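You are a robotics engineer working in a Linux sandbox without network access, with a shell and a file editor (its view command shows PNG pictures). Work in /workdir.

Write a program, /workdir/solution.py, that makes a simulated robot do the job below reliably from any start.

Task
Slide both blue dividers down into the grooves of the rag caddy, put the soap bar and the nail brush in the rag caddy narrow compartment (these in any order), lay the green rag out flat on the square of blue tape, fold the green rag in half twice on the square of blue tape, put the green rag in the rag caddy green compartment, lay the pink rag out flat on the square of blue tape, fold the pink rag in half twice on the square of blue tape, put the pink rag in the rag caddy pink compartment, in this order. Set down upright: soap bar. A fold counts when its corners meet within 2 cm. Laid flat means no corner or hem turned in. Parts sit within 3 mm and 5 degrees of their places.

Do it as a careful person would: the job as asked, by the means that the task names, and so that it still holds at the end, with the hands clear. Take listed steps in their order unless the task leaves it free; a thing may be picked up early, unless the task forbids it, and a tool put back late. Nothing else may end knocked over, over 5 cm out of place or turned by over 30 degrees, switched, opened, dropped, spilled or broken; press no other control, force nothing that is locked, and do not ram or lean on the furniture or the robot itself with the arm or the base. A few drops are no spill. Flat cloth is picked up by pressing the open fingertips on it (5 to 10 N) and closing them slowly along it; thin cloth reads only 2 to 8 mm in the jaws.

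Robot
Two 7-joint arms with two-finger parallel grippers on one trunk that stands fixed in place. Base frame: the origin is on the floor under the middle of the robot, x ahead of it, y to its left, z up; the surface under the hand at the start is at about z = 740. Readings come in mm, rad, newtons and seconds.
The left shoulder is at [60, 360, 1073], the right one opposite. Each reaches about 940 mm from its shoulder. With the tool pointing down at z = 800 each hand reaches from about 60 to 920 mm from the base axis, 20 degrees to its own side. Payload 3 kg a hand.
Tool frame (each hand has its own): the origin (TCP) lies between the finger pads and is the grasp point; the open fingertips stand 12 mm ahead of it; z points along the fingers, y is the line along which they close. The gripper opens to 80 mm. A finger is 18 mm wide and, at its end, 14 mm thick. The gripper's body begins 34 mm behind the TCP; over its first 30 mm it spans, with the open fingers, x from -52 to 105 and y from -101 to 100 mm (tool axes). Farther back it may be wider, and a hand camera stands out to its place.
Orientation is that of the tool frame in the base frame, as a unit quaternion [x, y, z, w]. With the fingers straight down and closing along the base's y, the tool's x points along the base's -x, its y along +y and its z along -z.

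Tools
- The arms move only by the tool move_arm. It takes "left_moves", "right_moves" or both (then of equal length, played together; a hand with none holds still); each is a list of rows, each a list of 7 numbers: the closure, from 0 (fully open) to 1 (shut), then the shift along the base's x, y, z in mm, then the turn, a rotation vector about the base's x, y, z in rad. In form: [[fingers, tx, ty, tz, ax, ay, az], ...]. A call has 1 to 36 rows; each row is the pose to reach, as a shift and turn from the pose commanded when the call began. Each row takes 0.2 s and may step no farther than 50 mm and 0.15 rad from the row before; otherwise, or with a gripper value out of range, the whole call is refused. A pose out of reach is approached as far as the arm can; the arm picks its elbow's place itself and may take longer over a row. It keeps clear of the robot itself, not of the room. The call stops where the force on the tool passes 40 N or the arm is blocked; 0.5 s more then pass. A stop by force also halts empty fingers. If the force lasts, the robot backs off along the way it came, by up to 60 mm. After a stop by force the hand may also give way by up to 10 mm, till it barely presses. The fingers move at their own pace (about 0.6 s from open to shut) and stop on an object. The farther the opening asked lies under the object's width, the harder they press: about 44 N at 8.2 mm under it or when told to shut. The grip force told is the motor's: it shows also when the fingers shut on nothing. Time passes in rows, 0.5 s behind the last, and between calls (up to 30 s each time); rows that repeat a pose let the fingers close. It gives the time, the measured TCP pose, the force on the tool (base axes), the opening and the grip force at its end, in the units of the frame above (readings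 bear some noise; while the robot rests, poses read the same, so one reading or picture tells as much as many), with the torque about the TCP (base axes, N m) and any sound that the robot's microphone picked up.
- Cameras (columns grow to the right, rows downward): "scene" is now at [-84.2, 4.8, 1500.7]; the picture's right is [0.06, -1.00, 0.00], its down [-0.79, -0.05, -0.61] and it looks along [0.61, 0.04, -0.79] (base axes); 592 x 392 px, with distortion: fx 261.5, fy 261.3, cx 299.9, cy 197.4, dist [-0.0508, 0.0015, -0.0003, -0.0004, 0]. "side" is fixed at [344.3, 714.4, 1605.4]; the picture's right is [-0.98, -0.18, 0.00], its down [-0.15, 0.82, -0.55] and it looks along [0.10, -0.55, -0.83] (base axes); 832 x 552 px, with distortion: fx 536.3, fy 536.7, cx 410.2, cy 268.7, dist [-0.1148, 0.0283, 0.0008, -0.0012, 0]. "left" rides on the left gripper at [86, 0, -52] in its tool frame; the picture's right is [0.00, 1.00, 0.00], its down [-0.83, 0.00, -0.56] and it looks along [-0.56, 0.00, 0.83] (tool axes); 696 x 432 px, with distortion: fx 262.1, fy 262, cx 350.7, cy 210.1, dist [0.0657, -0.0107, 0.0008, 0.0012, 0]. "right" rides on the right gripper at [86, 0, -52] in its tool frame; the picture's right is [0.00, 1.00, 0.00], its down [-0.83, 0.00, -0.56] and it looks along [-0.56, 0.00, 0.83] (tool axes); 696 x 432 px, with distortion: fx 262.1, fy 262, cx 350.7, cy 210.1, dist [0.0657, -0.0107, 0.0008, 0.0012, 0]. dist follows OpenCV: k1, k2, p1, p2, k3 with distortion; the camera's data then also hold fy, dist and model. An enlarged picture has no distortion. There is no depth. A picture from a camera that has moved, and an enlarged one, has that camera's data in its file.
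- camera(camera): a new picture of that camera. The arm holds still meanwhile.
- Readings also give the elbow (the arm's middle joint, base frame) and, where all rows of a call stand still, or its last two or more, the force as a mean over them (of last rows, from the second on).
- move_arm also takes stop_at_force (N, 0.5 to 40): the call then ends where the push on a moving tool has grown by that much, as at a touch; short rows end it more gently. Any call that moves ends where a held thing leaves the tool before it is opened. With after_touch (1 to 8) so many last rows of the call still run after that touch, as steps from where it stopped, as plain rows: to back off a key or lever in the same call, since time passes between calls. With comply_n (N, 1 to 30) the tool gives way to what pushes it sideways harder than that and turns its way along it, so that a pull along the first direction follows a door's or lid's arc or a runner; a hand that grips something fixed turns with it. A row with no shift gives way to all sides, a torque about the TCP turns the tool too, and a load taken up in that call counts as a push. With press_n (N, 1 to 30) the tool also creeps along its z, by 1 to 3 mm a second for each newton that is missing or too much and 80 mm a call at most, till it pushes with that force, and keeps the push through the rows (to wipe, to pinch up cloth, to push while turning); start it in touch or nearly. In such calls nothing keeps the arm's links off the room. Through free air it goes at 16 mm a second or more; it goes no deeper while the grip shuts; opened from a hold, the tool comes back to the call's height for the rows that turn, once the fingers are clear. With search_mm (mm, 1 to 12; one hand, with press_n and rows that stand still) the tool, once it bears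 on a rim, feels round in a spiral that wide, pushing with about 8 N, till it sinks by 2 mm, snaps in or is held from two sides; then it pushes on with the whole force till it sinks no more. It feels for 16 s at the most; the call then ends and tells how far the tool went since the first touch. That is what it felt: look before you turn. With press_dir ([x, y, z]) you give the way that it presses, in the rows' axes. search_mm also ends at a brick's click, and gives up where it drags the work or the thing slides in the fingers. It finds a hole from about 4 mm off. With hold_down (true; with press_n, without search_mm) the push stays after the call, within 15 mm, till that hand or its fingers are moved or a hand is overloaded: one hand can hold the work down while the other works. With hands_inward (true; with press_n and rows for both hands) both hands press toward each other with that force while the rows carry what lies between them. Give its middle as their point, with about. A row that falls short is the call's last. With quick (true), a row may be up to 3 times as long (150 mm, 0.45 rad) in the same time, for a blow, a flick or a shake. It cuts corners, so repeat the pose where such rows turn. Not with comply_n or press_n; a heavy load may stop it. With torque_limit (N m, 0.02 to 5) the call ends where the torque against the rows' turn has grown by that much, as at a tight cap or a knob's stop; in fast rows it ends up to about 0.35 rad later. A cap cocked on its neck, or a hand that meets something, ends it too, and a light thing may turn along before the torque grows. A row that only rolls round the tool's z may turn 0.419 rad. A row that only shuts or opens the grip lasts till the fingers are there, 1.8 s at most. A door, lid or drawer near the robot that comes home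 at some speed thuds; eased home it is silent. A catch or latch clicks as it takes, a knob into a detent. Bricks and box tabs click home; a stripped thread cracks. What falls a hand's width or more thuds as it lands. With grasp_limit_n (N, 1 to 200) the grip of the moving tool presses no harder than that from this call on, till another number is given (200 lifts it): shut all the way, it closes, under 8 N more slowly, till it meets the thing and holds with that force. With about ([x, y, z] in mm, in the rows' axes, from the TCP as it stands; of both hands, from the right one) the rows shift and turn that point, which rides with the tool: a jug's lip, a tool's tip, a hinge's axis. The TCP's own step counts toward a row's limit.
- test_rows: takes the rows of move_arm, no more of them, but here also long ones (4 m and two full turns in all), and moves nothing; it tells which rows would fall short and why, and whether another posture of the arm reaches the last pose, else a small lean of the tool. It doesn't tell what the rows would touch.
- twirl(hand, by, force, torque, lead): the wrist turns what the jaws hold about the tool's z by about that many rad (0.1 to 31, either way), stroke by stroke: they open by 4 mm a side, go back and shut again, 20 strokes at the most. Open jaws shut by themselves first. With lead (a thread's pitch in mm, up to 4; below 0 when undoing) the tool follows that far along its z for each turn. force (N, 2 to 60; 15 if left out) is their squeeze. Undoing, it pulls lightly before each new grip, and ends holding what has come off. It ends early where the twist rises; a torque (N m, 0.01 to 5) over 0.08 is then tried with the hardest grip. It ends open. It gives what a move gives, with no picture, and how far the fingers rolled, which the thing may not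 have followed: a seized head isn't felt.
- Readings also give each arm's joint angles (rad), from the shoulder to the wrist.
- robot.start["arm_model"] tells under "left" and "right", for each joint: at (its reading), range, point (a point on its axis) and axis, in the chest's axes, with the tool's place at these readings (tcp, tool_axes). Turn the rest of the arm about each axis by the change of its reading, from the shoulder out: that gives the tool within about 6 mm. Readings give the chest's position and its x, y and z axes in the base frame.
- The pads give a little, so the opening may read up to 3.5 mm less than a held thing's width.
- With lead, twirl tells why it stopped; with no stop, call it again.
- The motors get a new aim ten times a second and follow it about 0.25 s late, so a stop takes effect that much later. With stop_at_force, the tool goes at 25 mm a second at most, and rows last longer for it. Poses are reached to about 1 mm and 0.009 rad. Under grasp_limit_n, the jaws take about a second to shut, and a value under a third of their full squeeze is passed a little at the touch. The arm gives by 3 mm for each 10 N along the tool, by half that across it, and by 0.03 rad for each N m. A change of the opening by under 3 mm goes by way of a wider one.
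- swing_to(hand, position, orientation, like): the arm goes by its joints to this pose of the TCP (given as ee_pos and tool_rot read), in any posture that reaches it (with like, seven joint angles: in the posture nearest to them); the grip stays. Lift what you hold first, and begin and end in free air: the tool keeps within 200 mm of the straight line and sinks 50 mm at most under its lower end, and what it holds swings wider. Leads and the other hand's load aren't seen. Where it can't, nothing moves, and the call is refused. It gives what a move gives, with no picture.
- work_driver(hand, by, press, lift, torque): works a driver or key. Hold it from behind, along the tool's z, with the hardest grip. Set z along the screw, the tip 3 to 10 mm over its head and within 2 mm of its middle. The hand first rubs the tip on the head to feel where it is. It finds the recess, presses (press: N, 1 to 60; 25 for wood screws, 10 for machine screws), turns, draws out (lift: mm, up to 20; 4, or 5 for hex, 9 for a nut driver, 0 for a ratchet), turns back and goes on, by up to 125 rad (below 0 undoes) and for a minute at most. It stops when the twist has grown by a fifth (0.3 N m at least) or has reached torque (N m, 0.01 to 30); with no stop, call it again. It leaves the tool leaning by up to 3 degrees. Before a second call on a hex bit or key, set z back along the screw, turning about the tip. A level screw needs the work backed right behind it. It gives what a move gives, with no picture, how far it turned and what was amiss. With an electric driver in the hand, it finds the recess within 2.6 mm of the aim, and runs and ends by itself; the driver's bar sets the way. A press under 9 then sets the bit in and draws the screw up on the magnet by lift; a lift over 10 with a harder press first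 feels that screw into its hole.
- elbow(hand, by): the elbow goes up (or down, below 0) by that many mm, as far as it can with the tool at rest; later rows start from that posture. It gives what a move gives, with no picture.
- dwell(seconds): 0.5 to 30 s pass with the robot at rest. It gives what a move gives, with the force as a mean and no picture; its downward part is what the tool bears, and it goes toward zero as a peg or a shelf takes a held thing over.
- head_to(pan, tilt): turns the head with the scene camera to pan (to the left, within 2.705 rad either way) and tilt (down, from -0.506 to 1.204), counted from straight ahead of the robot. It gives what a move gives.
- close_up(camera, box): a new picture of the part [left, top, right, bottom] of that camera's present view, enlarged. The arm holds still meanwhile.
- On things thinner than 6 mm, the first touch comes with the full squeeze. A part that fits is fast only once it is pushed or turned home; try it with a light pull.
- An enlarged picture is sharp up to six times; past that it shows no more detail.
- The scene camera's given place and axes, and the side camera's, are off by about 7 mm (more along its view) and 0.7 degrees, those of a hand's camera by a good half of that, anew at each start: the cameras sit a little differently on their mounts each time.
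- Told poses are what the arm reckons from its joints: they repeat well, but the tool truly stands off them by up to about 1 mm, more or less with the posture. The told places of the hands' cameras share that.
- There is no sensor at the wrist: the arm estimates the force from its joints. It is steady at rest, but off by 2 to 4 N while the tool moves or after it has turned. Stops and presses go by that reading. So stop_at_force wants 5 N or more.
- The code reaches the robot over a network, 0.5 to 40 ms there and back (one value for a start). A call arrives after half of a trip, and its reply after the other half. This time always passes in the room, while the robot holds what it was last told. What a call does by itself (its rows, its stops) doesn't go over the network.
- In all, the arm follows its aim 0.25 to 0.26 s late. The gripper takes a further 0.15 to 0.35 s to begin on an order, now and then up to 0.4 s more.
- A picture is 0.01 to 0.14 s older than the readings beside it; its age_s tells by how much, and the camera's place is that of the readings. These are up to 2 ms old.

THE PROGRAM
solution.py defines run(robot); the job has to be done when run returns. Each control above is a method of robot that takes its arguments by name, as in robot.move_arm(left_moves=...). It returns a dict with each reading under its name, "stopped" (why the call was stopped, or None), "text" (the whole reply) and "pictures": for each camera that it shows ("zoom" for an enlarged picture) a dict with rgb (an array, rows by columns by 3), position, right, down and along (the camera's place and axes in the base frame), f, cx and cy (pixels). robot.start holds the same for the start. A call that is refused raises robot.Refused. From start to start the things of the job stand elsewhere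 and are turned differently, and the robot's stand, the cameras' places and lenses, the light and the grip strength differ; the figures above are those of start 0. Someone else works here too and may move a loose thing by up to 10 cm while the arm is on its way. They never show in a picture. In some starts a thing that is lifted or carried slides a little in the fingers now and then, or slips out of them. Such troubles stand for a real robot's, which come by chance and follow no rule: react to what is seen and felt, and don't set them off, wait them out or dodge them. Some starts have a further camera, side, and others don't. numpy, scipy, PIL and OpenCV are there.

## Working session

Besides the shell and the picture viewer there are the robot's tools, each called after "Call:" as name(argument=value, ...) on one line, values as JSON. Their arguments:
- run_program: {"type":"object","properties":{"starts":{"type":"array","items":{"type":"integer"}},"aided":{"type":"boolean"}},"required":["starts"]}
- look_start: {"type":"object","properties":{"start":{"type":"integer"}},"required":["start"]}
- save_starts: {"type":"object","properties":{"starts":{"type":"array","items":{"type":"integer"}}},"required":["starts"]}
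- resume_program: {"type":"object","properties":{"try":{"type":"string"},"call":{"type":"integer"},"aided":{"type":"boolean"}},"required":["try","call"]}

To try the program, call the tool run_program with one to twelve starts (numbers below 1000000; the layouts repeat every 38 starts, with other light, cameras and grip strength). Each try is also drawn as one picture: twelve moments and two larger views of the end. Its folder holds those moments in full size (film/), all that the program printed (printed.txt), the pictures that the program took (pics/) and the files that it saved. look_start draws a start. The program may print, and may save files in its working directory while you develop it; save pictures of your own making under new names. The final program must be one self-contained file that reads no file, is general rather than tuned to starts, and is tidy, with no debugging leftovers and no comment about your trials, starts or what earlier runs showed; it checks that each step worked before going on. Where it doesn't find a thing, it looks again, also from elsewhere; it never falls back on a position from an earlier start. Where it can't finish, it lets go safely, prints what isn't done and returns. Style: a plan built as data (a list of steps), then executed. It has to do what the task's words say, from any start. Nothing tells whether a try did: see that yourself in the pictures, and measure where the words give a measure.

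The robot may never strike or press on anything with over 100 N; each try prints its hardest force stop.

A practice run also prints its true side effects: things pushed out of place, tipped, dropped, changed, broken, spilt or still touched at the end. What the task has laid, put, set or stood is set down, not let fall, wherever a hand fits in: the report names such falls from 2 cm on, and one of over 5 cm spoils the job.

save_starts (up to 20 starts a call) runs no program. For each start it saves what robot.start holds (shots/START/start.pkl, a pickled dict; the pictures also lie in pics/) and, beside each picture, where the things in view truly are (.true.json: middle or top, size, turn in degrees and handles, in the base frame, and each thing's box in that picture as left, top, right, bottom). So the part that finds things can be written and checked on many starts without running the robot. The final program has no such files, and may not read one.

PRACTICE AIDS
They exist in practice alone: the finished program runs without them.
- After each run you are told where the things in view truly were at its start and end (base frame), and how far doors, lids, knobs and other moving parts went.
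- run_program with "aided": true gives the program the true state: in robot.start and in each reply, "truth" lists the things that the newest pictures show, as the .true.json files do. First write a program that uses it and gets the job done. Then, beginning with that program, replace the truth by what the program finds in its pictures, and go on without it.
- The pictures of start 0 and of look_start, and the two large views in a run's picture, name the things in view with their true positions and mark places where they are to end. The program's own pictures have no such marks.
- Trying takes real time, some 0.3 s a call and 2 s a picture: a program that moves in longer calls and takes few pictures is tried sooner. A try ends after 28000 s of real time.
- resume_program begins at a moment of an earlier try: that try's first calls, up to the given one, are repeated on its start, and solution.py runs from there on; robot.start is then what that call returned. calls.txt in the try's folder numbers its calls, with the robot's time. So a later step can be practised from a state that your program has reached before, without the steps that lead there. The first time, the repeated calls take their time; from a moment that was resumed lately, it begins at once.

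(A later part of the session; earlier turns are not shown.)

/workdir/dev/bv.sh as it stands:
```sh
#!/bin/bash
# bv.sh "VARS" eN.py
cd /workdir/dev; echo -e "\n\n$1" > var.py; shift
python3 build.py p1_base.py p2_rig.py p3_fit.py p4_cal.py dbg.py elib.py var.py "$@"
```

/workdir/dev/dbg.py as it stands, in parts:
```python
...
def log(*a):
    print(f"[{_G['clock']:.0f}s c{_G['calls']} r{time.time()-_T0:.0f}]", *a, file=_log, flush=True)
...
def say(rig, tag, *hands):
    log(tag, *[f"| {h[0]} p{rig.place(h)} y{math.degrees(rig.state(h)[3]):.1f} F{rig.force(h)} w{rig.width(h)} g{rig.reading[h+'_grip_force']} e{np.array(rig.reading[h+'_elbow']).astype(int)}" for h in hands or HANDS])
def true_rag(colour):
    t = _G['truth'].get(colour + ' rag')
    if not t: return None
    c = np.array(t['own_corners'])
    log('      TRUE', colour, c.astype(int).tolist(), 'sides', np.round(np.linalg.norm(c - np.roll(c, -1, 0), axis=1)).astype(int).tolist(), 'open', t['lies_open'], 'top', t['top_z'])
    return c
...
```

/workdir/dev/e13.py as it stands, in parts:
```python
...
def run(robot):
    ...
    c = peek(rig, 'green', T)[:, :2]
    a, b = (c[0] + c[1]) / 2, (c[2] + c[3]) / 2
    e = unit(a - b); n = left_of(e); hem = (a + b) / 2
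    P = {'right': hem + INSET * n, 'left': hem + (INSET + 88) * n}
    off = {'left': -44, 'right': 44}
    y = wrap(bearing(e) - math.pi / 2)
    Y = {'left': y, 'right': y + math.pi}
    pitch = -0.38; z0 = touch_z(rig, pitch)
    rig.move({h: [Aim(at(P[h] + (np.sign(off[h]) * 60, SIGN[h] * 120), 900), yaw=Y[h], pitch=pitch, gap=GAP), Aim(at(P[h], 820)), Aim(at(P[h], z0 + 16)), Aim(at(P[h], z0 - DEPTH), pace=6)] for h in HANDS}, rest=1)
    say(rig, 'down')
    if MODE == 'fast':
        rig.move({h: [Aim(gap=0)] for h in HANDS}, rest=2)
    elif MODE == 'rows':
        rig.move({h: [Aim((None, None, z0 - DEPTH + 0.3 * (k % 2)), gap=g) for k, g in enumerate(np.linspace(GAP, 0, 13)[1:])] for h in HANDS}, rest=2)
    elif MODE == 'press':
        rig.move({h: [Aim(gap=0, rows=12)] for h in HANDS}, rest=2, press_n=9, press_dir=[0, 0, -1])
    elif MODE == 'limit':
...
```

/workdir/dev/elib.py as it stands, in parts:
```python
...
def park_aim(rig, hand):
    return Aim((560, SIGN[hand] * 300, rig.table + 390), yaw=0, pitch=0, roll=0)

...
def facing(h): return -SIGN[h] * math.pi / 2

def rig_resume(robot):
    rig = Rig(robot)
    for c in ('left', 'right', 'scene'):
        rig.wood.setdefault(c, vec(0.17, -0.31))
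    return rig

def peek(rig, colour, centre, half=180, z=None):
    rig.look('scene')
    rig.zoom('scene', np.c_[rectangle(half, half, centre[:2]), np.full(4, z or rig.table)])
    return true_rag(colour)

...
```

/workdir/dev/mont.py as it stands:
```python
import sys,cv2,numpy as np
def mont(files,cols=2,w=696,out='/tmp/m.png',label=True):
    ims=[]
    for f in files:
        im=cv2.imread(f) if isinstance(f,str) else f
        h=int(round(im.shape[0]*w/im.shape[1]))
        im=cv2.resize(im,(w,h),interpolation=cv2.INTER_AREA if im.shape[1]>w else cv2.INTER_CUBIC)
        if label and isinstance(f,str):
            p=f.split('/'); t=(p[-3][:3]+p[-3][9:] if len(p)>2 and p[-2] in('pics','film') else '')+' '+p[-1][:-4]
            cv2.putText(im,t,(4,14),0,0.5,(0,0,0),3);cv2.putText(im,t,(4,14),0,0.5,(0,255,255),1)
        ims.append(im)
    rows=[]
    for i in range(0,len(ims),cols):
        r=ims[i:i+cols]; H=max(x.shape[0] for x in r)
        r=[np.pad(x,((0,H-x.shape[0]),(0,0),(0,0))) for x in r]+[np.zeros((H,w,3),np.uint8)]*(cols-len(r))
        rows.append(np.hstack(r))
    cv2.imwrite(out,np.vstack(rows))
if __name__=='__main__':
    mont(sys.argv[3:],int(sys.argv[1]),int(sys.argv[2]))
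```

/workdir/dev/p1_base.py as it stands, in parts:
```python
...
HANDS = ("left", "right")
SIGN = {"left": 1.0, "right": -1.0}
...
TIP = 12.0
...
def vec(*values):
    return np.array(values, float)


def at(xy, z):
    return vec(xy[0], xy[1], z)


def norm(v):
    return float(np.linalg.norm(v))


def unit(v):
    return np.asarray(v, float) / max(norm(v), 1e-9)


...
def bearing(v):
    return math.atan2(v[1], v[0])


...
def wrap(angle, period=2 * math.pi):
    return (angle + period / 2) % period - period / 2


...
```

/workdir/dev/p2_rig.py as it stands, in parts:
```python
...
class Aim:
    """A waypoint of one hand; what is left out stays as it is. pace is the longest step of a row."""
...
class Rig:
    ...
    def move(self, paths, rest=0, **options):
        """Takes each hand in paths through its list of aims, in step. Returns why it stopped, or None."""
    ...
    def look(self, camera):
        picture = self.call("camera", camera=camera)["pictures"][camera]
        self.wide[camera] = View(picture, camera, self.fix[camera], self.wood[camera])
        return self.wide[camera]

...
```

Call:
resume_program(try="009_start50", call=93, aided=true)

```text
start 50: the program ran to its end; ended at 148 s after 17 calls; force stops 0; side effects: none; picture: runs/015_start50/film.png
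truly, at the start (base frame, mm): rag caddy middle [577.0, 291.0, 760.0], turned -73.0 degrees; divider middle [764.0, -98.0, 769.0], turned 63.0 degrees; divider middle [725.0, -78.0, 769.0], turned 63.0 degrees; soap bar middle [805.0, 30.0, 764.0], turned 153.0 degrees; rag caddy narrow compartment top [743.0, 341.0, 746.0], turned -73.0 degrees; nail brush middle [834.0, 87.0, 764.0], turned 153.0 degrees; green rag middle [403.0, -366.0, 758.0], its own corners [[357.0, -450.0, 742.0], [389.0, -370.0, 741.0], [381.0, -243.0, 741.0], [408.0, -431.0, 773.0]], 25% lying open; square of blue tape top [490.0, -40.0, 740.0], turned -90.0 degrees; rag caddy green compartment top [473.0, 259.0, 746.0], turned -73.0 degrees; pink rag middle [617.0, -429.0, 758.0], its own corners [[653.0, -455.0, 741.0], [631.0, -344.0, 741.0], [637.0, -381.0, 743.0], [562.0, -499.0, 741.0]], 27% lying open; rag caddy pink compartment top [639.0, 310.0, 746.0], turned -73.0 degrees; divider board middle [774.0, -30.0, 750.0], turned 63.0 degrees
truly, at the end (base frame, mm): rag caddy middle [577.0, 291.0, 760.0], turned -73.0 degrees; divider middle [764.0, -98.0, 769.0], turned 63.0 degrees; divider middle [725.0, -78.0, 769.0], turned 63.0 degrees; soap bar middle [805.0, 30.0, 764.0], turned 153.0 degrees; rag caddy narrow compartment top [743.0, 341.0, 746.0], turned -73.0 degrees; nail brush middle [834.0, 87.0, 764.0], turned 153.0 degrees; green rag middle [495.0, -27.0, 745.0], its own corners [[535.0, -109.0, 741.0], [558.0, -78.0, 741.0], [562.0, -90.0, 748.0], [556.0, -88.0, 742.0]], 28% lying open; square of blue tape top [490.0, -40.0, 740.0], turned -90.0 degrees; rag caddy green compartment top [473.0, 259.0, 746.0], turned -73.0 degrees; pink rag middle [617.0, -429.0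, 758.0], its own corners [[653.0, -455.0, 741.0], [631.0, -344.0, 741.0], [637.0, -381.0, 743.0], [562.0, -499.0, 741.0]], 27% lying open; rag caddy pink compartment top [639.0, 310.0, 746.0], turned -73.0 degrees
```

```bash
cd /workdir/dev; for r in 014 015; do cat ../runs/${r}_start50/log.txt; done; python3 mont.py 5 380 $(for r in 014 015; do ls ../runs/${r}_start50/pics/*.png | sed -n '4p;5p;6p;7p;9p'; done)
```

```text
[0s c2 r3]       TRUE green [[551, 98, 741], [556, 86, 743], [557, -177, 745], [551, -168, 741]] sides [13, 263, 12, 266] open 0.51 top 755.0
[127s c3 r8] down | l p[443.2 -40.9 756.3] y0.2 F[3.1 0.8 8.6] w76.5 g0.1 e[ 241  193 1288] | r p[531.8 -40.6 756.8] y179.9 F[-3.4  3.9  8. ] w76.2 g0.0 e[ 267 -178 1249]
[135s c4 r41] pinched | l p[444.  -41.5 756.6] y0.2 F[ 2.  -1.6 12.5] w9.3 g28.5 e[ 240  191 1286] | r p[532.7 -38.3 756.8] y179.7 F[-3.6  6.3 14.2] w5.1 g28.9 e[ 267 -178 1248]
[135s c6 r43]       TRUE green [[554, 65, 741], [557, 54, 743], [559, -140, 746], [556, -133, 741]] sides [12, 194, 9, 198] open 0.38 top 773.0
[138s c7 r54] top | l p[ 444.8 -168.6  885.3] y0.1 F[ 3.   3.  -2.1] w3.2 g29.2 e[ 211  194 1310] | r p[ 531.8 -171.9  884.3] y180.2 F[-2.6  5.4  1.1] w4.8 g29.2 e[ 219 -257 1340]
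[138s c9 r56]       TRUE green [[556, -187, 764], [564, -169, 782], [554, -189, 775], [543, -186, 774]] sides [27, 23, 11, 16] open 0.08 top 900.0
[151s c16 r92]       TRUE green [[560, -79, 741], [571, -51, 741], [558, -82, 747], [551, -81, 743]] sides [30, 34, 8, 9] open 0.26 top 772.0
[151s c16 r92] FOLD2 miss 36.11094017053558
[0s c2 r3]       TRUE green [[551, 98, 741], [556, 86, 743], [557, -177, 745], [551, -168, 741]] sides [13, 263, 12, 266] open 0.51 top 755.0
[127s c3 r9] down | l p[443.2 -41.1 756.4] y0.5 F[2.4 1.  6.2] w56.3 g0.1 e[ 241  193 1288] | r p[531.6 -40.6 756.9] y179.7 F[-2.8  3.6  5.8] w56.3 g0.0 e[ 266 -178 1249]
[132s c4 r22] soft | l p[443.7 -40.8 756.4] y0.4 F[2.4 3.  5.5] w5.4 g3.7 e[ 241  193 1288] | r p[531.9 -41.1 756.9] y179.8 F[-2.2  3.5  6.2] w3.8 g9.8 e[ 266 -178 1249]
[134s c5 r24] pinched | l p[443.7 -40.8 756.4] y0.4 F[2.4 2.6 5.8] w5.4 g4.1 e[ 241  193 1288] | r p[531.9 -41.1 756.9] y179.8 F[-2.1  3.3  6.1] w3.8 g9.9 e[ 266 -178 1249]
[134s c7 r26]       TRUE green [[544, 82, 741], [553, 62, 742], [558, -151, 746], [554, -144, 741]] sides [22, 213, 9, 226] open 0.42 top 768.0
[136s c8 r34] top | l p[ 445.4 -169.6  888.8] y0.0 F[ 4.4  1.4 -1.6] w5.1 g3.5 e[ 210  195 1311] | r p[ 533.3 -169.6  888.5] y180.2 F[-1.1  5.4  0.7] w3.5 g9.9 e[ 216 -259 1341]
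[136s c10 r36]       TRUE green [[532, -181, 743], [554, -168, 769], [561, -185, 767], [551, -179, 767]] sides [36, 18, 12, 31] open 0.07 top 899.0
[148s c17 r62]       TRUE green [[535, -109, 741], [558, -78, 741], [562, -90, 748], [556, -88, 742]] sides [39, 14, 9, 30] open 0.28 top 759.0
[148s c17 r62] FOLD2 miss 38.600518131237564
```

View /tmp/m.png

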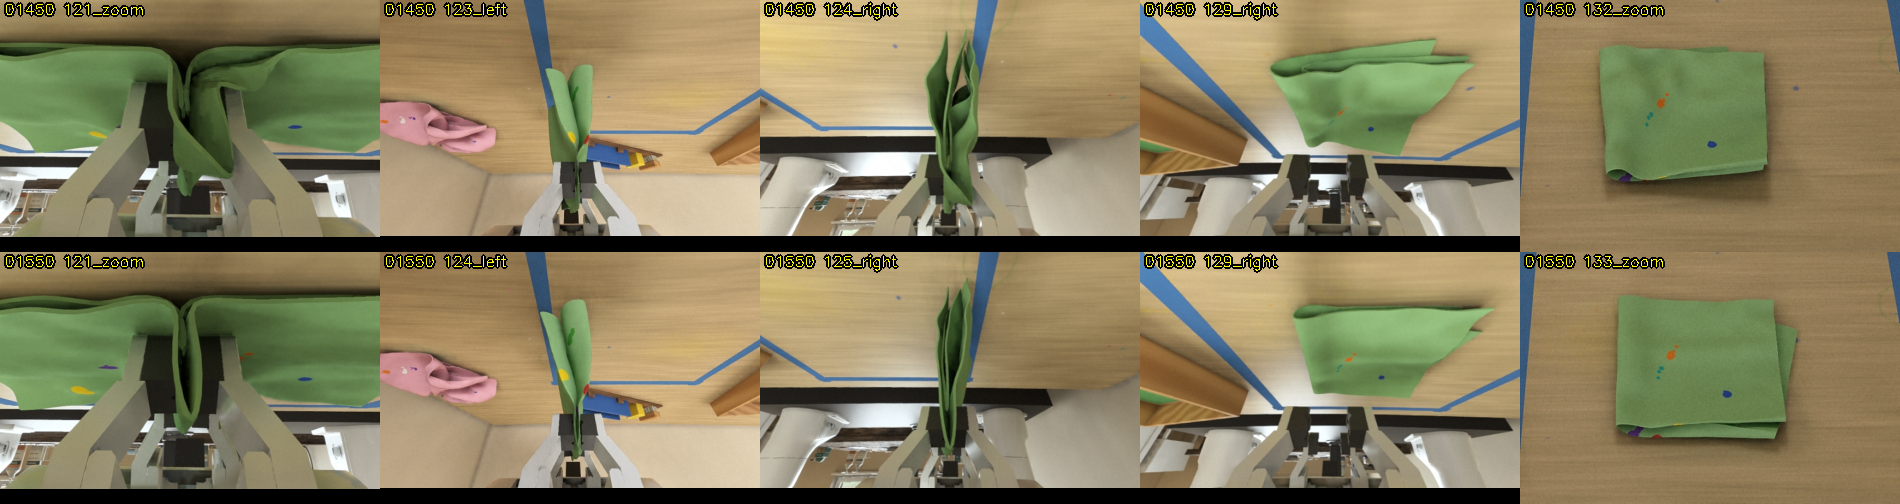

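```bash
cd /workdir/dev; cat > e14.py <<'EOF'


def touch_z(rig, pitch):
    return rig.table + TIP * math.cos(pitch) + 9 * abs(math.sin(pitch))

def run(robot):
    rig = rig_resume(robot)
    T = vec(490, -40)
    for k in range(3):
        c = peek(rig, 'green', T)[:, :2]
        d = [norm(c[0] - c[2]), norm(c[1] - c[3])]
        log('diagonals', d)
        if abs(d[0] - d[1]) < 3: break
        i = int(np.argmin(d))
        ends = sorted([c[i], c[i + 2]], key=lambda p: -p[1])
        e = unit(ends[0] - ends[1])
        pull = abs(d[0] - d[1]) / 4 + 2
        P = {h: p - SIGN[h] * 24 * e for h, p in zip(HANDS, ends)}
        rig.move({h: [Aim(at(P[h], 830), yaw=facing(h), gap=6), Aim(at(P[h], 768)), Aim(at(P[h], 752), pace=8)] for h in HANDS}, rest=1)
        say(rig, 'pressed')
        rig.move({h: [Aim(at(P[h] + SIGN[h] * pull * e, 752), pace=3)] for h in HANDS}, rest=1)
        say(rig, 'pulled'); rig.look('left'); true_rag('green')
        rig.move({h: [Aim((None, None, 800), pace=20), park_aim(rig, h)] for h in HANDS})
    c = peek(rig, 'green', T)[:, :2]
    m = {'left': (c[0] + c[1]) / 2, 'right': (c[2] + c[3]) / 2}
    e = unit(m['left'] - m['right'])
    P = {h: m[h] - SIGN[h] * 18 * e for h in HANDS}
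    span = norm(P['left'] - P['right'])
    rig.move({h: [Aim(at(P[h], 820), yaw=facing(h) + wrap(bearing(e) - math.pi / 2), gap=30), Aim(at(P[h], 768)), Aim(at(P[h], 752), pace=6)] for h in P}, rest=1)
    rig.move({h: [Aim(gap=0)] for h in HANDS}, rest=2); say(rig, 'pinched')
    rig.move({h: [Aim((None, None, 800), pace=25), Aim((None, None, 895), pace=40), Aim((T[0] + 160, T[1] + SIGN[h] * span / 2, 890), yaw=facing(h))] for h in HANDS})
    rig.move({h: [Aim((None, None, 872)), Aim((T[0] + 60, None, 825), pace=30), Aim((T[0] - 45, None, 772), pace=30), Aim((T[0] - 55, None, 765), pace=10)] for h in HANDS})
    rig.move({h: [Aim(gap=20)] for h in HANDS})
    rig.move({h: [Aim((T[0] - 75, None, 790), pace=15), Aim((None, None, 860))] for h in HANDS})
    rig.look('left')
    rig.move({h: [park_aim(rig, h)] for h in HANDS})
    c = peek(rig, 'green', T)[:, :2]
    log('FOLD1 miss', c[0] - c[1], c[3] - c[2])
EOF
./bv.sh "" e14.py
```

```text
619 lines
```

Call:
resume_program(try="006_start50", call=70, aided=true)

```text
start 50: the program ran to its end; ended at 144 s after 30 calls; force stops 1, the hardest at 40 N; side effects: none; picture: runs/016_start50/film.png
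truly, at the start (base frame, mm): rag caddy middle [577.0, 291.0, 760.0], turned -73.0 degrees; divider middle [764.0, -98.0, 769.0], turned 63.0 degrees; divider middle [725.0, -78.0, 769.0], turned 63.0 degrees; soap bar middle [805.0, 30.0, 764.0], turned 153.0 degrees; rag caddy narrow compartment top [743.0, 341.0, 746.0], turned -73.0 degrees; nail brush middle [834.0, 87.0, 764.0], turned 153.0 degrees; green rag middle [403.0, -366.0, 758.0], its own corners [[357.0, -450.0, 742.0], [389.0, -370.0, 741.0], [381.0, -243.0, 741.0], [408.0, -431.0, 773.0]], 25% lying open; square of blue tape top [490.0, -40.0, 740.0], turned -90.0 degrees; rag caddy green compartment top [473.0, 259.0, 746.0], turned -73.0 degrees; pink rag middle [617.0, -429.0, 758.0], its own corners [[653.0, -455.0, 741.0], [631.0, -344.0, 741.0], [637.0, -381.0, 743.0], [562.0, -499.0, 741.0]], 27% lying open; rag caddy pink compartment top [639.0, 310.0, 746.0], turned -73.0 degrees; divider board middle [774.0, -30.0, 750.0], turned 63.0 degrees
truly, at the end (base frame, mm): rag caddy middle [577.0, 291.0, 760.0], turned -73.0 degrees; divider middle [764.0, -98.0, 769.0], turned 63.0 degrees; divider middle [725.0, -78.0, 769.0], turned 63.0 degrees; soap bar middle [805.0, 30.0, 764.0], turned 153.0 degrees; rag caddy narrow compartment top [743.0, 341.0, 746.0], turned -73.0 degrees; nail brush middle [834.0, 87.0, 764.0], turned 153.0 degrees; green rag middle [488.0, -39.0, 743.0], its own corners [[546.0, 96.0, 741.0], [553.0, 93.0, 743.0], [554.0, -173.0, 746.0], [548.0, -171.0, 741.0]], 50% lying open; square of blue tape top [490.0, -40.0, 740.0], turned -90.0 degrees; rag caddy green compartment top [473.0, 259.0, 746.0], turned -73.0 degrees; pink rag middle [617.0, -429.0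, 758.0], its own corners [[653.0, -455.0, 741.0], [631.0, -344.0, 741.0], [637.0, -381.0, 743.0], [562.0, -499.0, 741.0]], 27% lying open; rag caddy pink compartment top [639.0, 310.0, 746.0], turned -73.0 degrees
```

```bash
cd /workdir/dev; R=$(ls -d ../runs/* | tail -1); echo $R; cat $R/log.txt; tail -2 $R/calls.txt; python3 mont.py 4 450 $(ls $R/pics/*.png | grep -v scene)
```

```text
../runs/016_start50
[0s c2 r4]       TRUE green [[361, 85, 744], [618, 57, 741], [603, -205, 744], [346, -171, 741]] sides [259, 262, 259, 256] open 0.96 top 748.0
[0s c2 r4] diagonals [377.7088826066975, 354.91970923012997]
[100s c3 r8] pressed | l p[599.6  41.1 754.2] y-89.8 F[4.1 0.2 3.1] w5.8 g0.1 e[ 282  199 1250] | r p[ 363.8 -155.6  753.6] y90.4 F[-8.1 -1.3 33.8] w5.8 g0.3 e[ 198 -234 1341]
[101s c4 r10] pulled | l p[605.8  46.  754. ] y-89.8 F[ 1.  -0.9  5.3] w5.8 g0.1 e[ 286  201 1247] | r p[ 360.5 -158.7  753.9] y90.5 F[ 0.8  5.5 12.8] w5.8 g0.0 e[ 197 -236 1342]
[101s c5 r11]       TRUE green [[362, 86, 744], [623, 61, 741], [604, -205, 744], [343, -175, 741]] sides [262, 267, 263, 262] open 0.99 top 747.0
[105s c8 r15]       TRUE green [[362, 86, 744], [624, 60, 741], [604, -205, 744], [342, -175, 741]] sides [263, 266, 264, 262] open 0.99 top 746.0
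[105s c8 r15] diagonals [378.4772119956497, 367.0817347676128]
[109s c9 r18]    STOP move_arm stopped in row 17 (right hand): the force on the tool passed its limit at 40 N (the readings are from after the stop); the commanded pose is now the m
[109s c9 r18] pressed | l p[605.4  44.6 754.5] y-90.2 F[1.9 2.3 3. ] w6.1 g0.0 e[ 281  193 1247] | r p[ 360.5 -160.3  754.1] y90.2 F[-1.1  2.9  1.6] w5.8 g0.1 e[ 193 -230 1341]
[110s c10 r20] pulled | l p[609.7  46.9 753.9] y-90.2 F[0.8 1.4 3.9] w6.1 g0.0 e[ 283  196 1245] | r p[ 357.2 -162.   753.8] y90.2 F[1.2 3.6 6.6] w5.8 g0.1 e[ 193 -231 1342]
[110s c11 r20]       TRUE green [[364, 88, 743], [628, 62, 741], [605, -204, 745], [340, -177, 741]] sides [265, 267, 266, 266] open 1.0 top 745.0
[113s c14 r24]       TRUE green [[364, 88, 742], [627, 61, 741], [605, -204, 745], [341, -176, 741]] sides [264, 266, 266, 265] open 1.0 top 745.0
[113s c14 r24] diagonals [378.60929729735903, 371.43640101637857]
[117s c15 r27] pressed | l p[609.5  45.3 753.8] y-90.2 F[-0.3  1.3  4.4] w6.1 g0.0 e[ 282  194 1244] | r p[ 358.7 -159.8  754.1] y89.9 F[-0.5  2.9  5.1] w5.8 g0.0 e[ 186 -219 1340]
[118s c16 r29] pulled | l p[611.2  47.5 753.8] y-90.2 F[-0.5  1.1  7.2] w6.1 g0.0 e[ 283  195 1244] | r p[ 358.6 -161.7  753.8] y90.0 F[-1.   7.1 12.8] w5.8 g0.0 e[ 187 -222 1339]
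[118s c17 r30]       TRUE green [[365, 88, 742], [630, 63, 741], [605, -204, 745], [340, -177, 740]] sides [266, 268, 266, 266] open 1.0 top 745.0
[123s c20 r35]       TRUE green [[364, 87, 742], [628, 63, 741], [606, -203, 745], [342, -178, 741]] sides [265, 267, 265, 266] open 1.0 top 745.0
[133s c22 r49] pinched | l p[495.1  55.9 753.9] y-94.5 F[3.5 0.3 4.8] w2.6 g6.5 e[ 233  192 1294] | r p[ 475.8 -172.7  753.9] y85.2 F[-1.1  2.   6.3] w2.9 g4.4 e[ 223 -211 1315]
[144s c30 r69]       TRUE green [[546, 96, 741], [553, 93, 743], [554, -173, 746], [548, -171, 741]] sides [8, 266, 8, 267] open 0.5 top 753.0
[144s c30 r69] FOLD1 miss [-7.  3.] [-6.  2.]
99 143.9 s camera
100 143.9 s close_up
```

View /tmp/m.png

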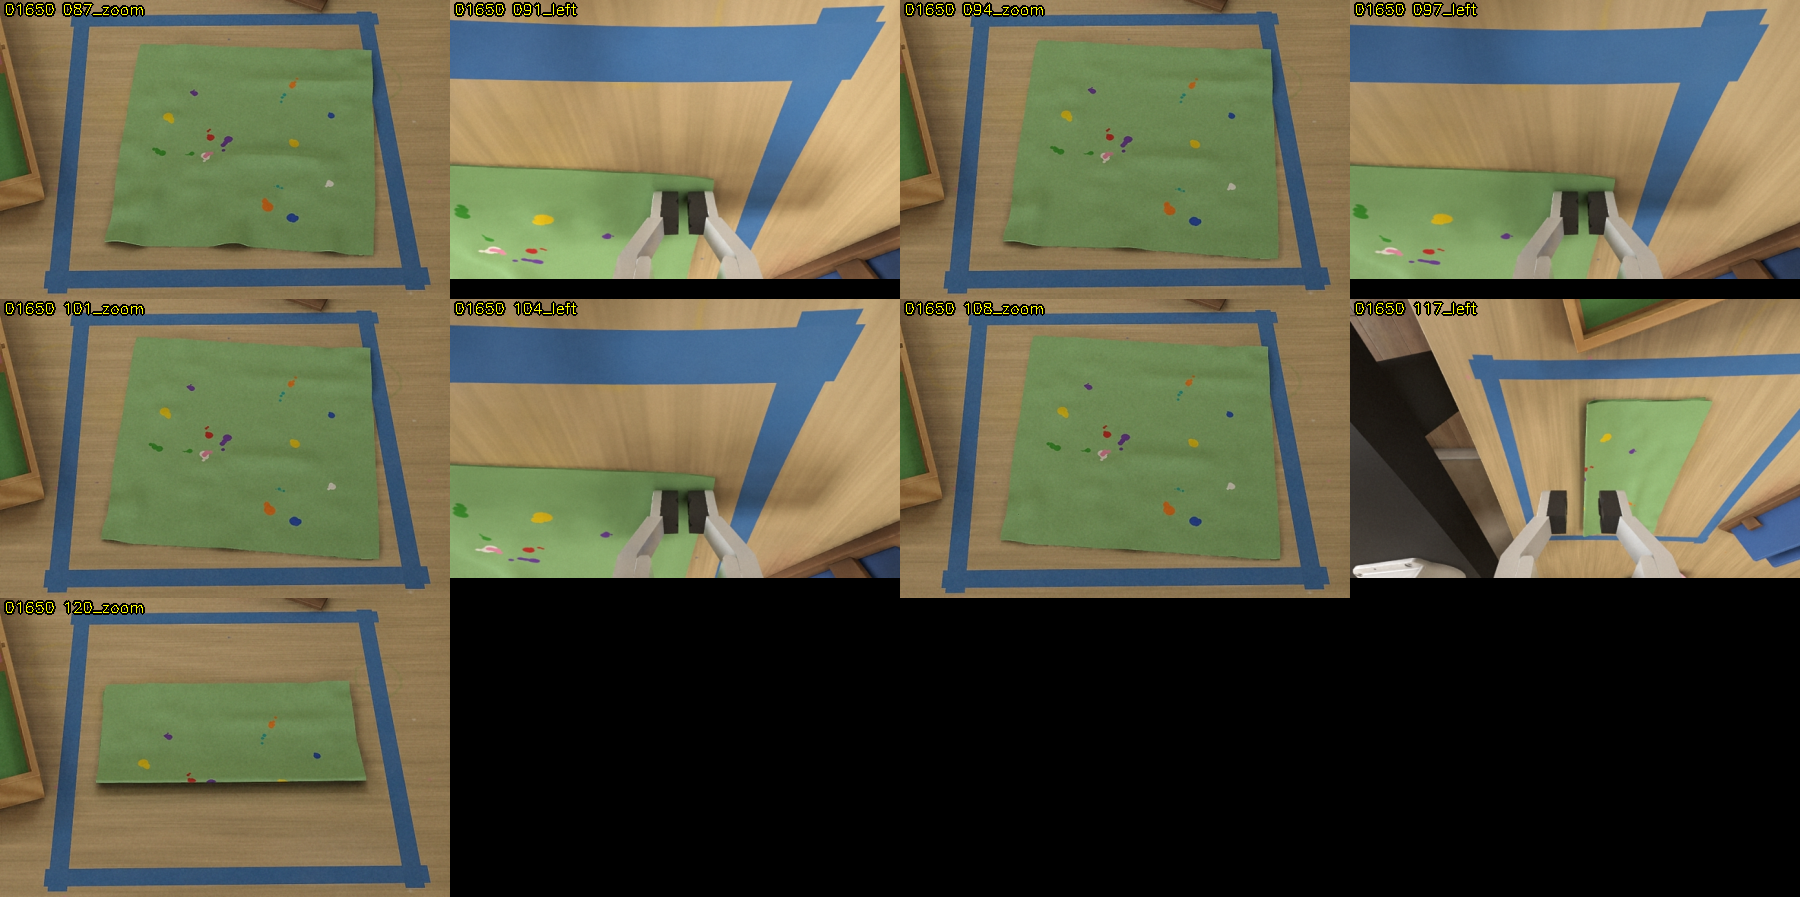

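```bash
cd /workdir/dev; python3 - <<'EOF'
s=open('e13.py').read()
s=s.replace("Aim(at(P[h], z0 + 16)), Aim(at(P[h], z0 - DEPTH), pace=6)] for h in HANDS}, rest=1)","Aim(at(P[h], z0 + 16))] for h in HANDS})\n    say(rig, f'hover {P} {z0 + 16}')\n    rig.move({h: [Aim(at(P[h], z0 - DEPTH), yaw=Y[h], pitch=pitch, roll=0, pace=6)] for h in HANDS}, rest=1)")
open('e13.py','w').write(s)
EOF
./bv.sh "INSET, GAP, DEPTH, MODE = 20, 56, 1, 'limit'" e13.py
```

```text
621 lines
```

Call:
resume_program(try="016_start50", call=100, aided=true)

```text
start 50: the program ran to its end; ended at 174 s after 18 calls; force stops 1, the hardest at 40 N; side effects: none; picture: runs/017_start50/film.png
truly, at the start (base frame, mm): rag caddy middle [577.0, 291.0, 760.0], turned -73.0 degrees; divider middle [764.0, -98.0, 769.0], turned 63.0 degrees; divider middle [725.0, -78.0, 769.0], turned 63.0 degrees; soap bar middle [805.0, 30.0, 764.0], turned 153.0 degrees; rag caddy narrow compartment top [743.0, 341.0, 746.0], turned -73.0 degrees; nail brush middle [834.0, 87.0, 764.0], turned 153.0 degrees; green rag middle [403.0, -366.0, 758.0], its own corners [[357.0, -450.0, 742.0], [389.0, -370.0, 741.0], [381.0, -243.0, 741.0], [408.0, -431.0, 773.0]], 25% lying open; square of blue tape top [490.0, -40.0, 740.0], turned -90.0 degrees; rag caddy green compartment top [473.0, 259.0, 746.0], turned -73.0 degrees; pink rag middle [617.0, -429.0, 758.0], its own corners [[653.0, -455.0, 741.0], [631.0, -344.0, 741.0], [637.0, -381.0, 743.0], [562.0, -499.0, 741.0]], 27% lying open; rag caddy pink compartment top [639.0, 310.0, 746.0], turned -73.0 degrees; divider board middle [774.0, -30.0, 750.0], turned 63.0 degrees
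truly, at the end (base frame, mm): rag caddy middle [577.0, 291.0, 760.0], turned -73.0 degrees; divider middle [764.0, -98.0, 769.0], turned 63.0 degrees; divider middle [725.0, -78.0, 769.0], turned 63.0 degrees; soap bar middle [805.0, 30.0, 764.0], turned 153.0 degrees; rag caddy narrow compartment top [743.0, 341.0, 746.0], turned -73.0 degrees; nail brush middle [834.0, 87.0, 764.0], turned 153.0 degrees; green rag middle [495.0, -13.0, 748.0], its own corners [[553.0, -68.0, 741.0], [568.0, -34.0, 741.0], [555.0, -92.0, 745.0], [551.0, -86.0, 741.0]], 27% lying open; square of blue tape top [490.0, -40.0, 740.0], turned -90.0 degrees; rag caddy green compartment top [473.0, 259.0, 746.0], turned -73.0 degrees; pink rag middle [617.0, -429.0, 758.0], its own corners [[653.0, -455.0, 741.0], [631.0, -344.0, 741.0], [637.0, -381.0, 743.0], [562.0, -499.0, 741.0]], 27% lying open; rag caddy pink compartment top [639.0, 310.0, 746.0], turned -73.0 degrees
```

```bash
cd /workdir/dev; ./bv.sh "INSET, GAP, DEPTH, MODE = 20, 56, 2, 'fast'" e13.py
```

```text
621 lines
```

Call:
resume_program(try="016_start50", call=100, aided=true)

```text
start 50: the program ran to its end; ended at 172 s after 17 calls; force stops 0; side effects: none; picture: runs/018_start50/film.png
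truly, at the start (base frame, mm): rag caddy middle [577.0, 291.0, 760.0], turned -73.0 degrees; divider middle [764.0, -98.0, 769.0], turned 63.0 degrees; divider middle [725.0, -78.0, 769.0], turned 63.0 degrees; soap bar middle [805.0, 30.0, 764.0], turned 153.0 degrees; rag caddy narrow compartment top [743.0, 341.0, 746.0], turned -73.0 degrees; nail brush middle [834.0, 87.0, 764.0], turned 153.0 degrees; green rag middle [403.0, -366.0, 758.0], its own corners [[357.0, -450.0, 742.0], [389.0, -370.0, 741.0], [381.0, -243.0, 741.0], [408.0, -431.0, 773.0]], 25% lying open; square of blue tape top [490.0, -40.0, 740.0], turned -90.0 degrees; rag caddy green compartment top [473.0, 259.0, 746.0], turned -73.0 degrees; pink rag middle [617.0, -429.0, 758.0], its own corners [[653.0, -455.0, 741.0], [631.0, -344.0, 741.0], [637.0, -381.0, 743.0], [562.0, -499.0, 741.0]], 27% lying open; rag caddy pink compartment top [639.0, 310.0, 746.0], turned -73.0 degrees; divider board middle [774.0, -30.0, 750.0], turned 63.0 degrees
truly, at the end (base frame, mm): rag caddy middle [577.0, 291.0, 760.0], turned -73.0 degrees; divider middle [764.0, -98.0, 769.0], turned 63.0 degrees; divider middle [725.0, -78.0, 769.0], turned 63.0 degrees; soap bar middle [805.0, 30.0, 764.0], turned 153.0 degrees; rag caddy narrow compartment top [743.0, 341.0, 746.0], turned -73.0 degrees; nail brush middle [834.0, 87.0, 764.0], turned 153.0 degrees; green rag middle [489.0, -20.0, 745.0], its own corners [[542.0, -87.0, 741.0], [547.0, -72.0, 741.0], [555.0, -92.0, 747.0], [548.0, -89.0, 743.0]], 28% lying open; square of blue tape top [490.0, -40.0, 740.0], turned -90.0 degrees; rag caddy green compartment top [473.0, 259.0, 746.0], turned -73.0 degrees; pink rag middle [617.0, -429.0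, 758.0], its own corners [[653.0, -455.0, 741.0], [631.0, -344.0, 741.0], [637.0, -381.0, 743.0], [562.0, -499.0, 741.0]], 27% lying open; rag caddy pink compartment top [639.0, 310.0, 746.0], turned -73.0 degrees
```

```bash
cd /workdir/dev; for r in 017 018; do cat ../runs/${r}_start50/log.txt; done; python3 mont.py 5 380 $(for r in 017 018; do ls ../runs/${r}_start50/pics/*.png | sed -n '4p;5p;6p;7p;9p'; done)
```

```text
[0s c2 r69]       TRUE green [[546, 96, 741], [553, 93, 743], [554, -173, 746], [548, -171, 741]] sides [8, 266, 8, 267] open 0.5 top 753.0
[151s c3 r73] hover {'right': array([530.3, -38.9]), 'left': array([442.3, -39.4])} 770.482259851635 | l p[441.6 -39.2 770.3] y0.3 F[ 1.6  1.3 -1.6] w55.7 g0.1 e[ 228  194 1298] | r p[529.8 -38.7 769.6] y180.1 F[-1.4  3.4 -0.1] w56.0 g0.0 e[ 237 -146 1244]
[152s c4 r75] down | l p[443.1 -40.2 756.7] y0.4 F[0.9 2.1 5.9] w55.7 g0.1 e[ 233  186 1287] | r p[531.1 -38.2 756.8] y180.2 F[-2.7  4.1  6.6] w55.7 g0.1 e[ 243 -143 1235]
[158s c5 r91] soft | l p[443.4 -39.9 756.7] y0.1 F[3.1 1.3 7. ] w4.8 g4.5 e[ 232  184 1288] | r p[531.2 -38.  756.9] y180.6 F[-3.4  1.8  8.2] w4.5 g6.6 e[ 243 -143 1235]
[159s c6 r95] pinched | l p[443.4 -39.9 756.7] y0.1 F[3.3 1.3 6.9] w4.8 g4.8 e[ 232  184 1288] | r p[531.2 -38.2 756.9] y180.7 F[-3.8  2.9  8.3] w3.5 g29.5 e[ 242 -144 1236]
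[159s c8 r97]       TRUE green [[544, 76, 741], [552, 67, 743], [555, -147, 746], [549, -145, 741]] sides [12, 214, 8, 221] open 0.41 top 768.0
[161s c9 r105] top | l p[ 445.3 -169.7  887.2] y0.0 F[ 3.1  2.5 -3.2] w4.5 g3.6 e[ 205  190 1312] | r p[ 533.2 -170.9  886.8] y179.8 F[-3.3  4.7  0.4] w3.5 g28.9 e[ 206 -223 1331]
[161s c11 r107]       TRUE green [[555, -156, 767], [561, -132, 786], [552, -162, 766], [547, -156, 766]] sides [31, 37, 8, 8] open 0.1 top 898.0
[174s c18 r130]       TRUE green [[553, -68, 741], [568, -34, 741], [555, -92, 745], [551, -86, 741]] sides [37, 60, 8, 18] open 0.27 top 777.0
[174s c18 r130] FOLD2 miss 59.57348403442592
[0s c2 r1]       TRUE green [[546, 96, 741], [553, 93, 743], [554, -173, 746], [548, -171, 741]] sides [8, 266, 8, 267] open 0.5 top 753.0
[151s c3 r5] hover {'right': array([530.3, -38.9]), 'left': array([442.3, -39.4])} 770.482259851635 | l p[441.6 -39.3 770.4] y0.2 F[ 1.6  0.9 -1.6] w55.7 g0.1 e[ 228  193 1298] | r p[529.6 -38.7 770.1] y180.1 F[-1.7  3.7  0.1] w56.0 g0.0 e[ 237 -146 1245]
[152s c4 r7] down | l p[443.3 -39.6 756.6] y0.2 F[0.7 3.4 8.1] w55.7 g0.1 e[ 233  186 1287] | r p[531.1 -38.1 756.7] y180.1 F[-4.   4.1  9.9] w55.7 g0.1 e[ 243 -143 1235]
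[158s c5 r23] pinched | l p[443.7 -40.  756.7] y0.2 F[4.4 1.2 9. ] w3.5 g28.8 e[ 232  183 1288] | r p[532.1 -38.3 757. ] y180.4 F[-3.3  2.3 12.6] w7.7 g4.1 e[ 244 -145 1236]
[158s c7 r25]       TRUE green [[548, 70, 741], [553, 67, 743], [556, -148, 746], [550, -146, 741]] sides [6, 215, 8, 216] open 0.41 top 768.0
[160s c8 r32] top | l p[ 444.7 -169.   886.6] y0.2 F[ 1.3  1.8 -2. ] w3.5 g29.1 e[ 205  189 1311] | r p[ 532.  -170.2  885.4] y180.0 F[-2.1  4.8  0.6] w3.8 g28.7 e[ 206 -222 1330]
[160s c10 r34]       TRUE green [[535, -175, 759], [541, -174, 764], [544, -181, 763], [538, -176, 761]] sides [8, 8, 8, 4] open 0.09 top 896.0
[172s c17 r58]       TRUE green [[542, -87, 741], [547, -72, 741], [555, -92, 747], [548, -89, 743]] sides [16, 22, 9, 7] open 0.28 top 762.0
[172s c17 r58] FOLD2 miss 22.360679774997898
```

View /tmp/m.png

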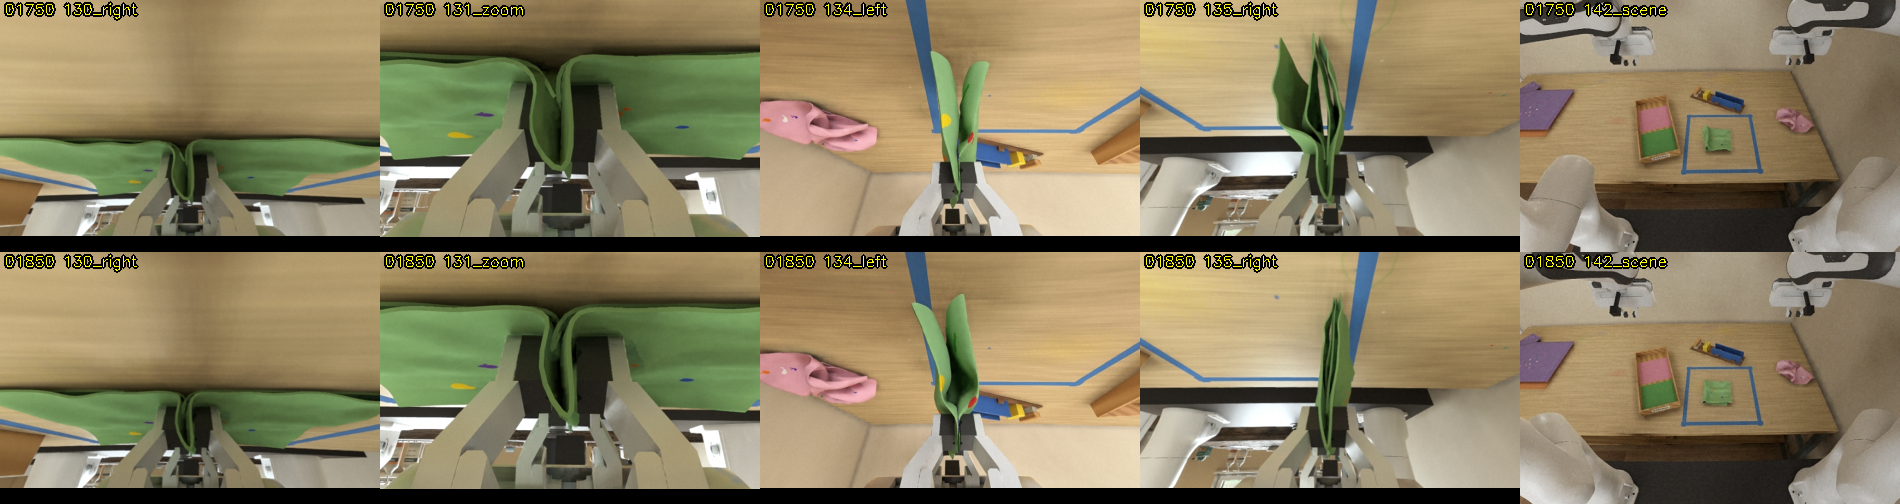

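```bash
cd /workdir/dev; grep -n "" ../runs/018_start50/calls.txt | sed -n '100,118p' | tr '\n' ';'; cat > e15.py <<'EOF'


def run(robot):
    rig = rig_resume(robot)
    rig.gap = {h: 0.0 for h in HANDS}; rig.yaw['right'] = math.pi
    T = vec(490, -40)
    off = {'left': -44, 'right': 44}
    def both(*aims, **k): rig.move({h: list(aims) for h in HANDS}, **k)
    def see(tag):
        rig.look('right'); c = true_rag('green'); log(tag, 'miss', np.linalg.norm(c[:, None] - c[None], axis=2).max().round(1), (c[:, 1] - c[1, 1]))
    y = T[1] + 45
    both(Aim((None, None, 866)), Aim((None, y - 100, 822), pace=30), Aim((None, y - 20, ZLOW + 8), pace=30), Aim((None, y, ZLOW), pace=10))
    see('laid')
    both(Aim(gap=10)); see('loose')
    both(Aim((None, y + 20, None), gap=50, rows=4)); see('open')
    for dy, z in SWEEP:
        both(Aim((None, y + 20 + dy, z), pace=6)); see(f'sweep {dy} {z}')
    say(rig, 'end')
    both(Aim((None, None, 820), pace=20)); see('up')
    rig.move({h: [Aim((T[0] + 2 * off[h], T[1] + 50 + SIGN[h] * 150, 930)), park_aim(rig, h)] for h in HANDS})
    c = peek(rig, 'green', T, 110)
EOF
./bv.sh "ZLOW, SWEEP = 774, [(10, 774), (20, 770), (26, 758)]" e15.py
```

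```text
100:100 143.9 s close_up;101:101 143.9 s camera;102:102 143.9 s close_up;103:103 150.8 s move_arm;104:104 152.1 s move_arm;105:105 158.0 s move_arm;106:106 158.0 s camera;107:107 158.0 s close_up;108:108 160.4 s move_arm;109:109 160.4 s camera;110:110 160.4 s camera;111:111 163.3 s move_arm;112:112 164.4 s move_arm;113:113 165.5 s move_arm;114:114 165.5 s camera;115:115 172.4 s move_arm;116:116 172.4 s camera;117:117 172.4 s close_up;602 lines
```

Call:
resume_program(try="018_start50", call=110, aided=true)

```text
start 50: the program ran to its end; ended at 178 s after 17 calls; force stops 0; side effects: none; picture: runs/019_start50/film.png
truly, at the start (base frame, mm): rag caddy middle [577.0, 291.0, 760.0], turned -73.0 degrees; divider middle [764.0, -98.0, 769.0], turned 63.0 degrees; divider middle [725.0, -78.0, 769.0], turned 63.0 degrees; soap bar middle [805.0, 30.0, 764.0], turned 153.0 degrees; rag caddy narrow compartment top [743.0, 341.0, 746.0], turned -73.0 degrees; nail brush middle [834.0, 87.0, 764.0], turned 153.0 degrees; green rag middle [403.0, -366.0, 758.0], its own corners [[357.0, -450.0, 742.0], [389.0, -370.0, 741.0], [381.0, -243.0, 741.0], [408.0, -431.0, 773.0]], 25% lying open; square of blue tape top [490.0, -40.0, 740.0], turned -90.0 degrees; rag caddy green compartment top [473.0, 259.0, 746.0], turned -73.0 degrees; pink rag middle [617.0, -429.0, 758.0], its own corners [[653.0, -455.0, 741.0], [631.0, -344.0, 741.0], [637.0, -381.0, 743.0], [562.0, -499.0, 741.0]], 27% lying open; rag caddy pink compartment top [639.0, 310.0, 746.0], turned -73.0 degrees; divider board middle [774.0, -30.0, 750.0], turned 63.0 degrees
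truly, at the end (base frame, mm): rag caddy middle [577.0, 291.0, 760.0], turned -73.0 degrees; divider middle [764.0, -98.0, 769.0], turned 63.0 degrees; divider middle [725.0, -78.0, 769.0], turned 63.0 degrees; soap bar middle [805.0, 30.0, 764.0], turned 153.0 degrees; rag caddy narrow compartment top [743.0, 341.0, 746.0], turned -73.0 degrees; nail brush middle [834.0, 87.0, 764.0], turned 153.0 degrees; green rag middle [490.0, -24.0, 744.0], its own corners [[545.0, -89.0, 742.0], [547.0, -79.0, 741.0], [555.0, -96.0, 748.0], [549.0, -91.0, 744.0]], 28% lying open; square of blue tape top [490.0, -40.0, 740.0], turned -90.0 degrees; rag caddy green compartment top [473.0, 259.0, 746.0], turned -73.0 degrees; pink rag middle [617.0, -429.0, 758.0], its own corners [[653.0, -455.0, 741.0], [631.0, -344.0, 741.0], [637.0, -381.0, 743.0], [562.0, -499.0, 741.0]], 27% lying open; rag caddy pink compartment top [639.0, 310.0, 746.0], turned -73.0 degrees
```

```bash
cd /workdir/dev; R=$(ls -d ../runs/* | tail -1); echo $R; grep -v TRUE $R/log.txt; tail -1 $R/log.txt; python3 mont.py 4 450 $(ls $R/pics/*.png | grep -v scene | tail -8)
```

```text
../runs/019_start50
[163s c2 r35] laid miss 21.5 [-10.   0. -19. -14.]
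[164s c4 r39] loose miss 22.0 [-10.   0. -20. -14.]
[166s c6 r42] open miss 21.8 [-10.   0. -19. -14.]
[168s c8 r46] sweep 10 774 miss 21.8 [-10.   0. -19. -14.]
[169s c10 r48] sweep 20 770 miss 20.9 [-10.   0. -18. -13.]
[171s c12 r51] sweep 26 758 miss 20.0 [-10.   0. -17. -12.]
[171s c12 r51] end | l p[444.9  50.2 758.7] y0.1 F[ 3.  -0.3  0.4] w50.2 g0.2 e[ 166  139 1289] | r p[533.5  51.  759.7] y179.9 F[-2.   3.6  5.2] w49.6 g0.3 e[ 244 -123 1203]
[172s c14 r53] up miss 20.0 [-10.   0. -17. -12.]
[178s c17 r57]       TRUE green [[545, -89, 742], [547, -79, 741], [555, -96, 748], [549, -91, 744]] sides [10, 20, 9, 5] open 0.28 top 756.0
```

View /tmp/m.png

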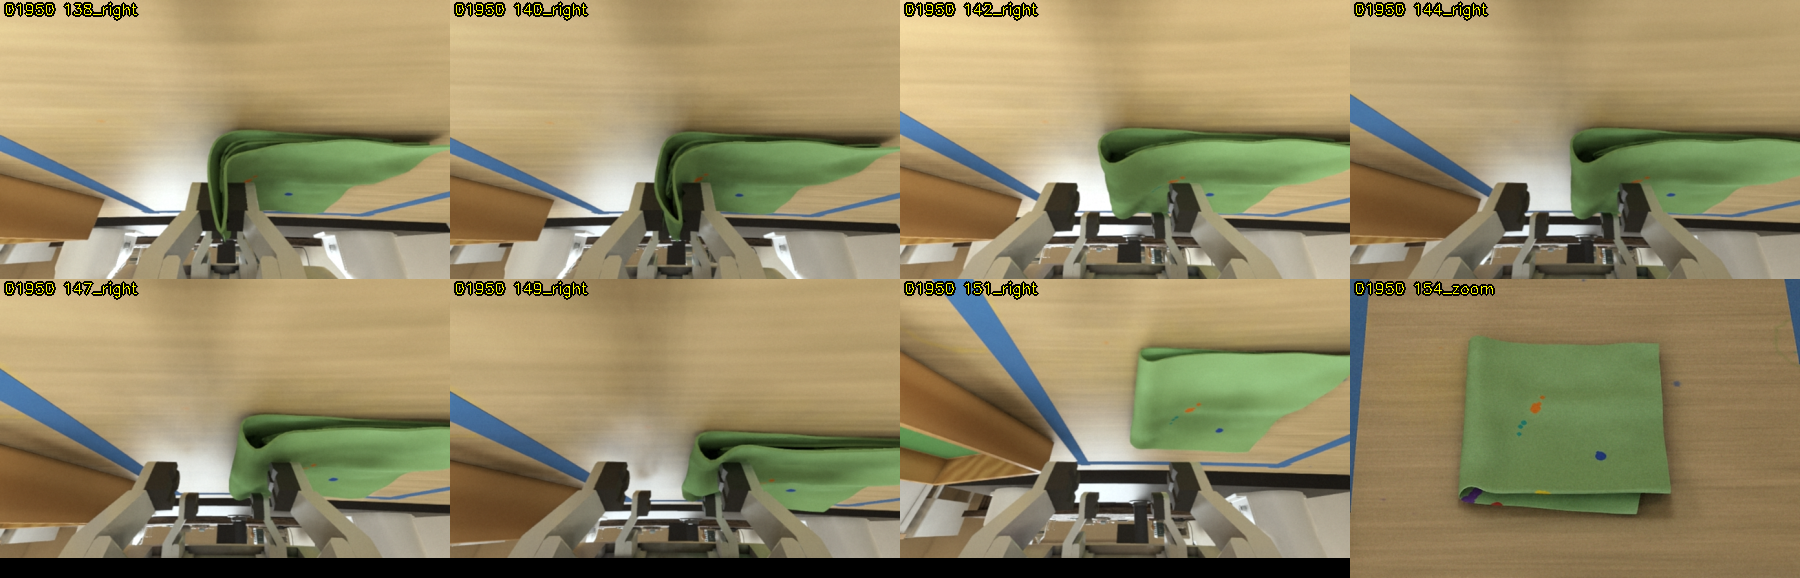

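```bash
cd /workdir/dev; cat > e16.py <<'EOF'


def run(robot):
    rig = rig_resume(robot)
    rig.gap = {h: 0.0 for h in HANDS}; rig.yaw['right'] = math.pi
    T = vec(490, -40)
    off = {'left': -44, 'right': 44}
    def both(*aims, **k): rig.move({h: list(aims) for h in HANDS}, **k)
    def rolled(y, z, r, pace=20): rig.move({h: [Aim((None, y, z), roll=SIGN[h] * r, pace=pace)] for h in HANDS})
    def see(tag):
        rig.look('right'); c = true_rag('green'); log(tag, 'miss', np.linalg.norm(c[:, None] - c[None], axis=2).max().round(1), (c[:, 1] - c[1, 1]), c[:, 0] - c[1, 0], c[1])
    y = T[1] + 25
    both(Aim((None, None, 866)), Aim((None, y - 90, 822), pace=30), Aim((None, y - 20, 780), pace=30), Aim((None, y, 774), pace=10))
    see('laid 774')
    rolled(y + 10, 778, 0.45); see('roll +')
    rolled(y + 20, 774, 0.0); see('roll 0')
    rolled(y + 45, 762, 0.0); see('low 762')
    rolled(y + 60, 759, 0.0); see('low 759')
    say(rig, 'low')
    both(Aim((None, None, 770))); both(Aim(gap=30)); both(Aim((None, None, 800))); see('released')
    y += 60
    both(Aim((None, y - 4, None), gap=3)); both(Aim((None, None, 765), pace=8)); see('on loop')
    both(Aim((None, y + 4, None), pace=4)); see('rolled 8')
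    both(Aim((None, None, 762), pace=4), Aim((None, y + 12, None), pace=4)); see('rolled 16')
    say(rig, 'end')
    both(Aim((None, None, 820), pace=20)); see('up')
EOF
./bv.sh "" e16.py
```

```text
607 lines
```

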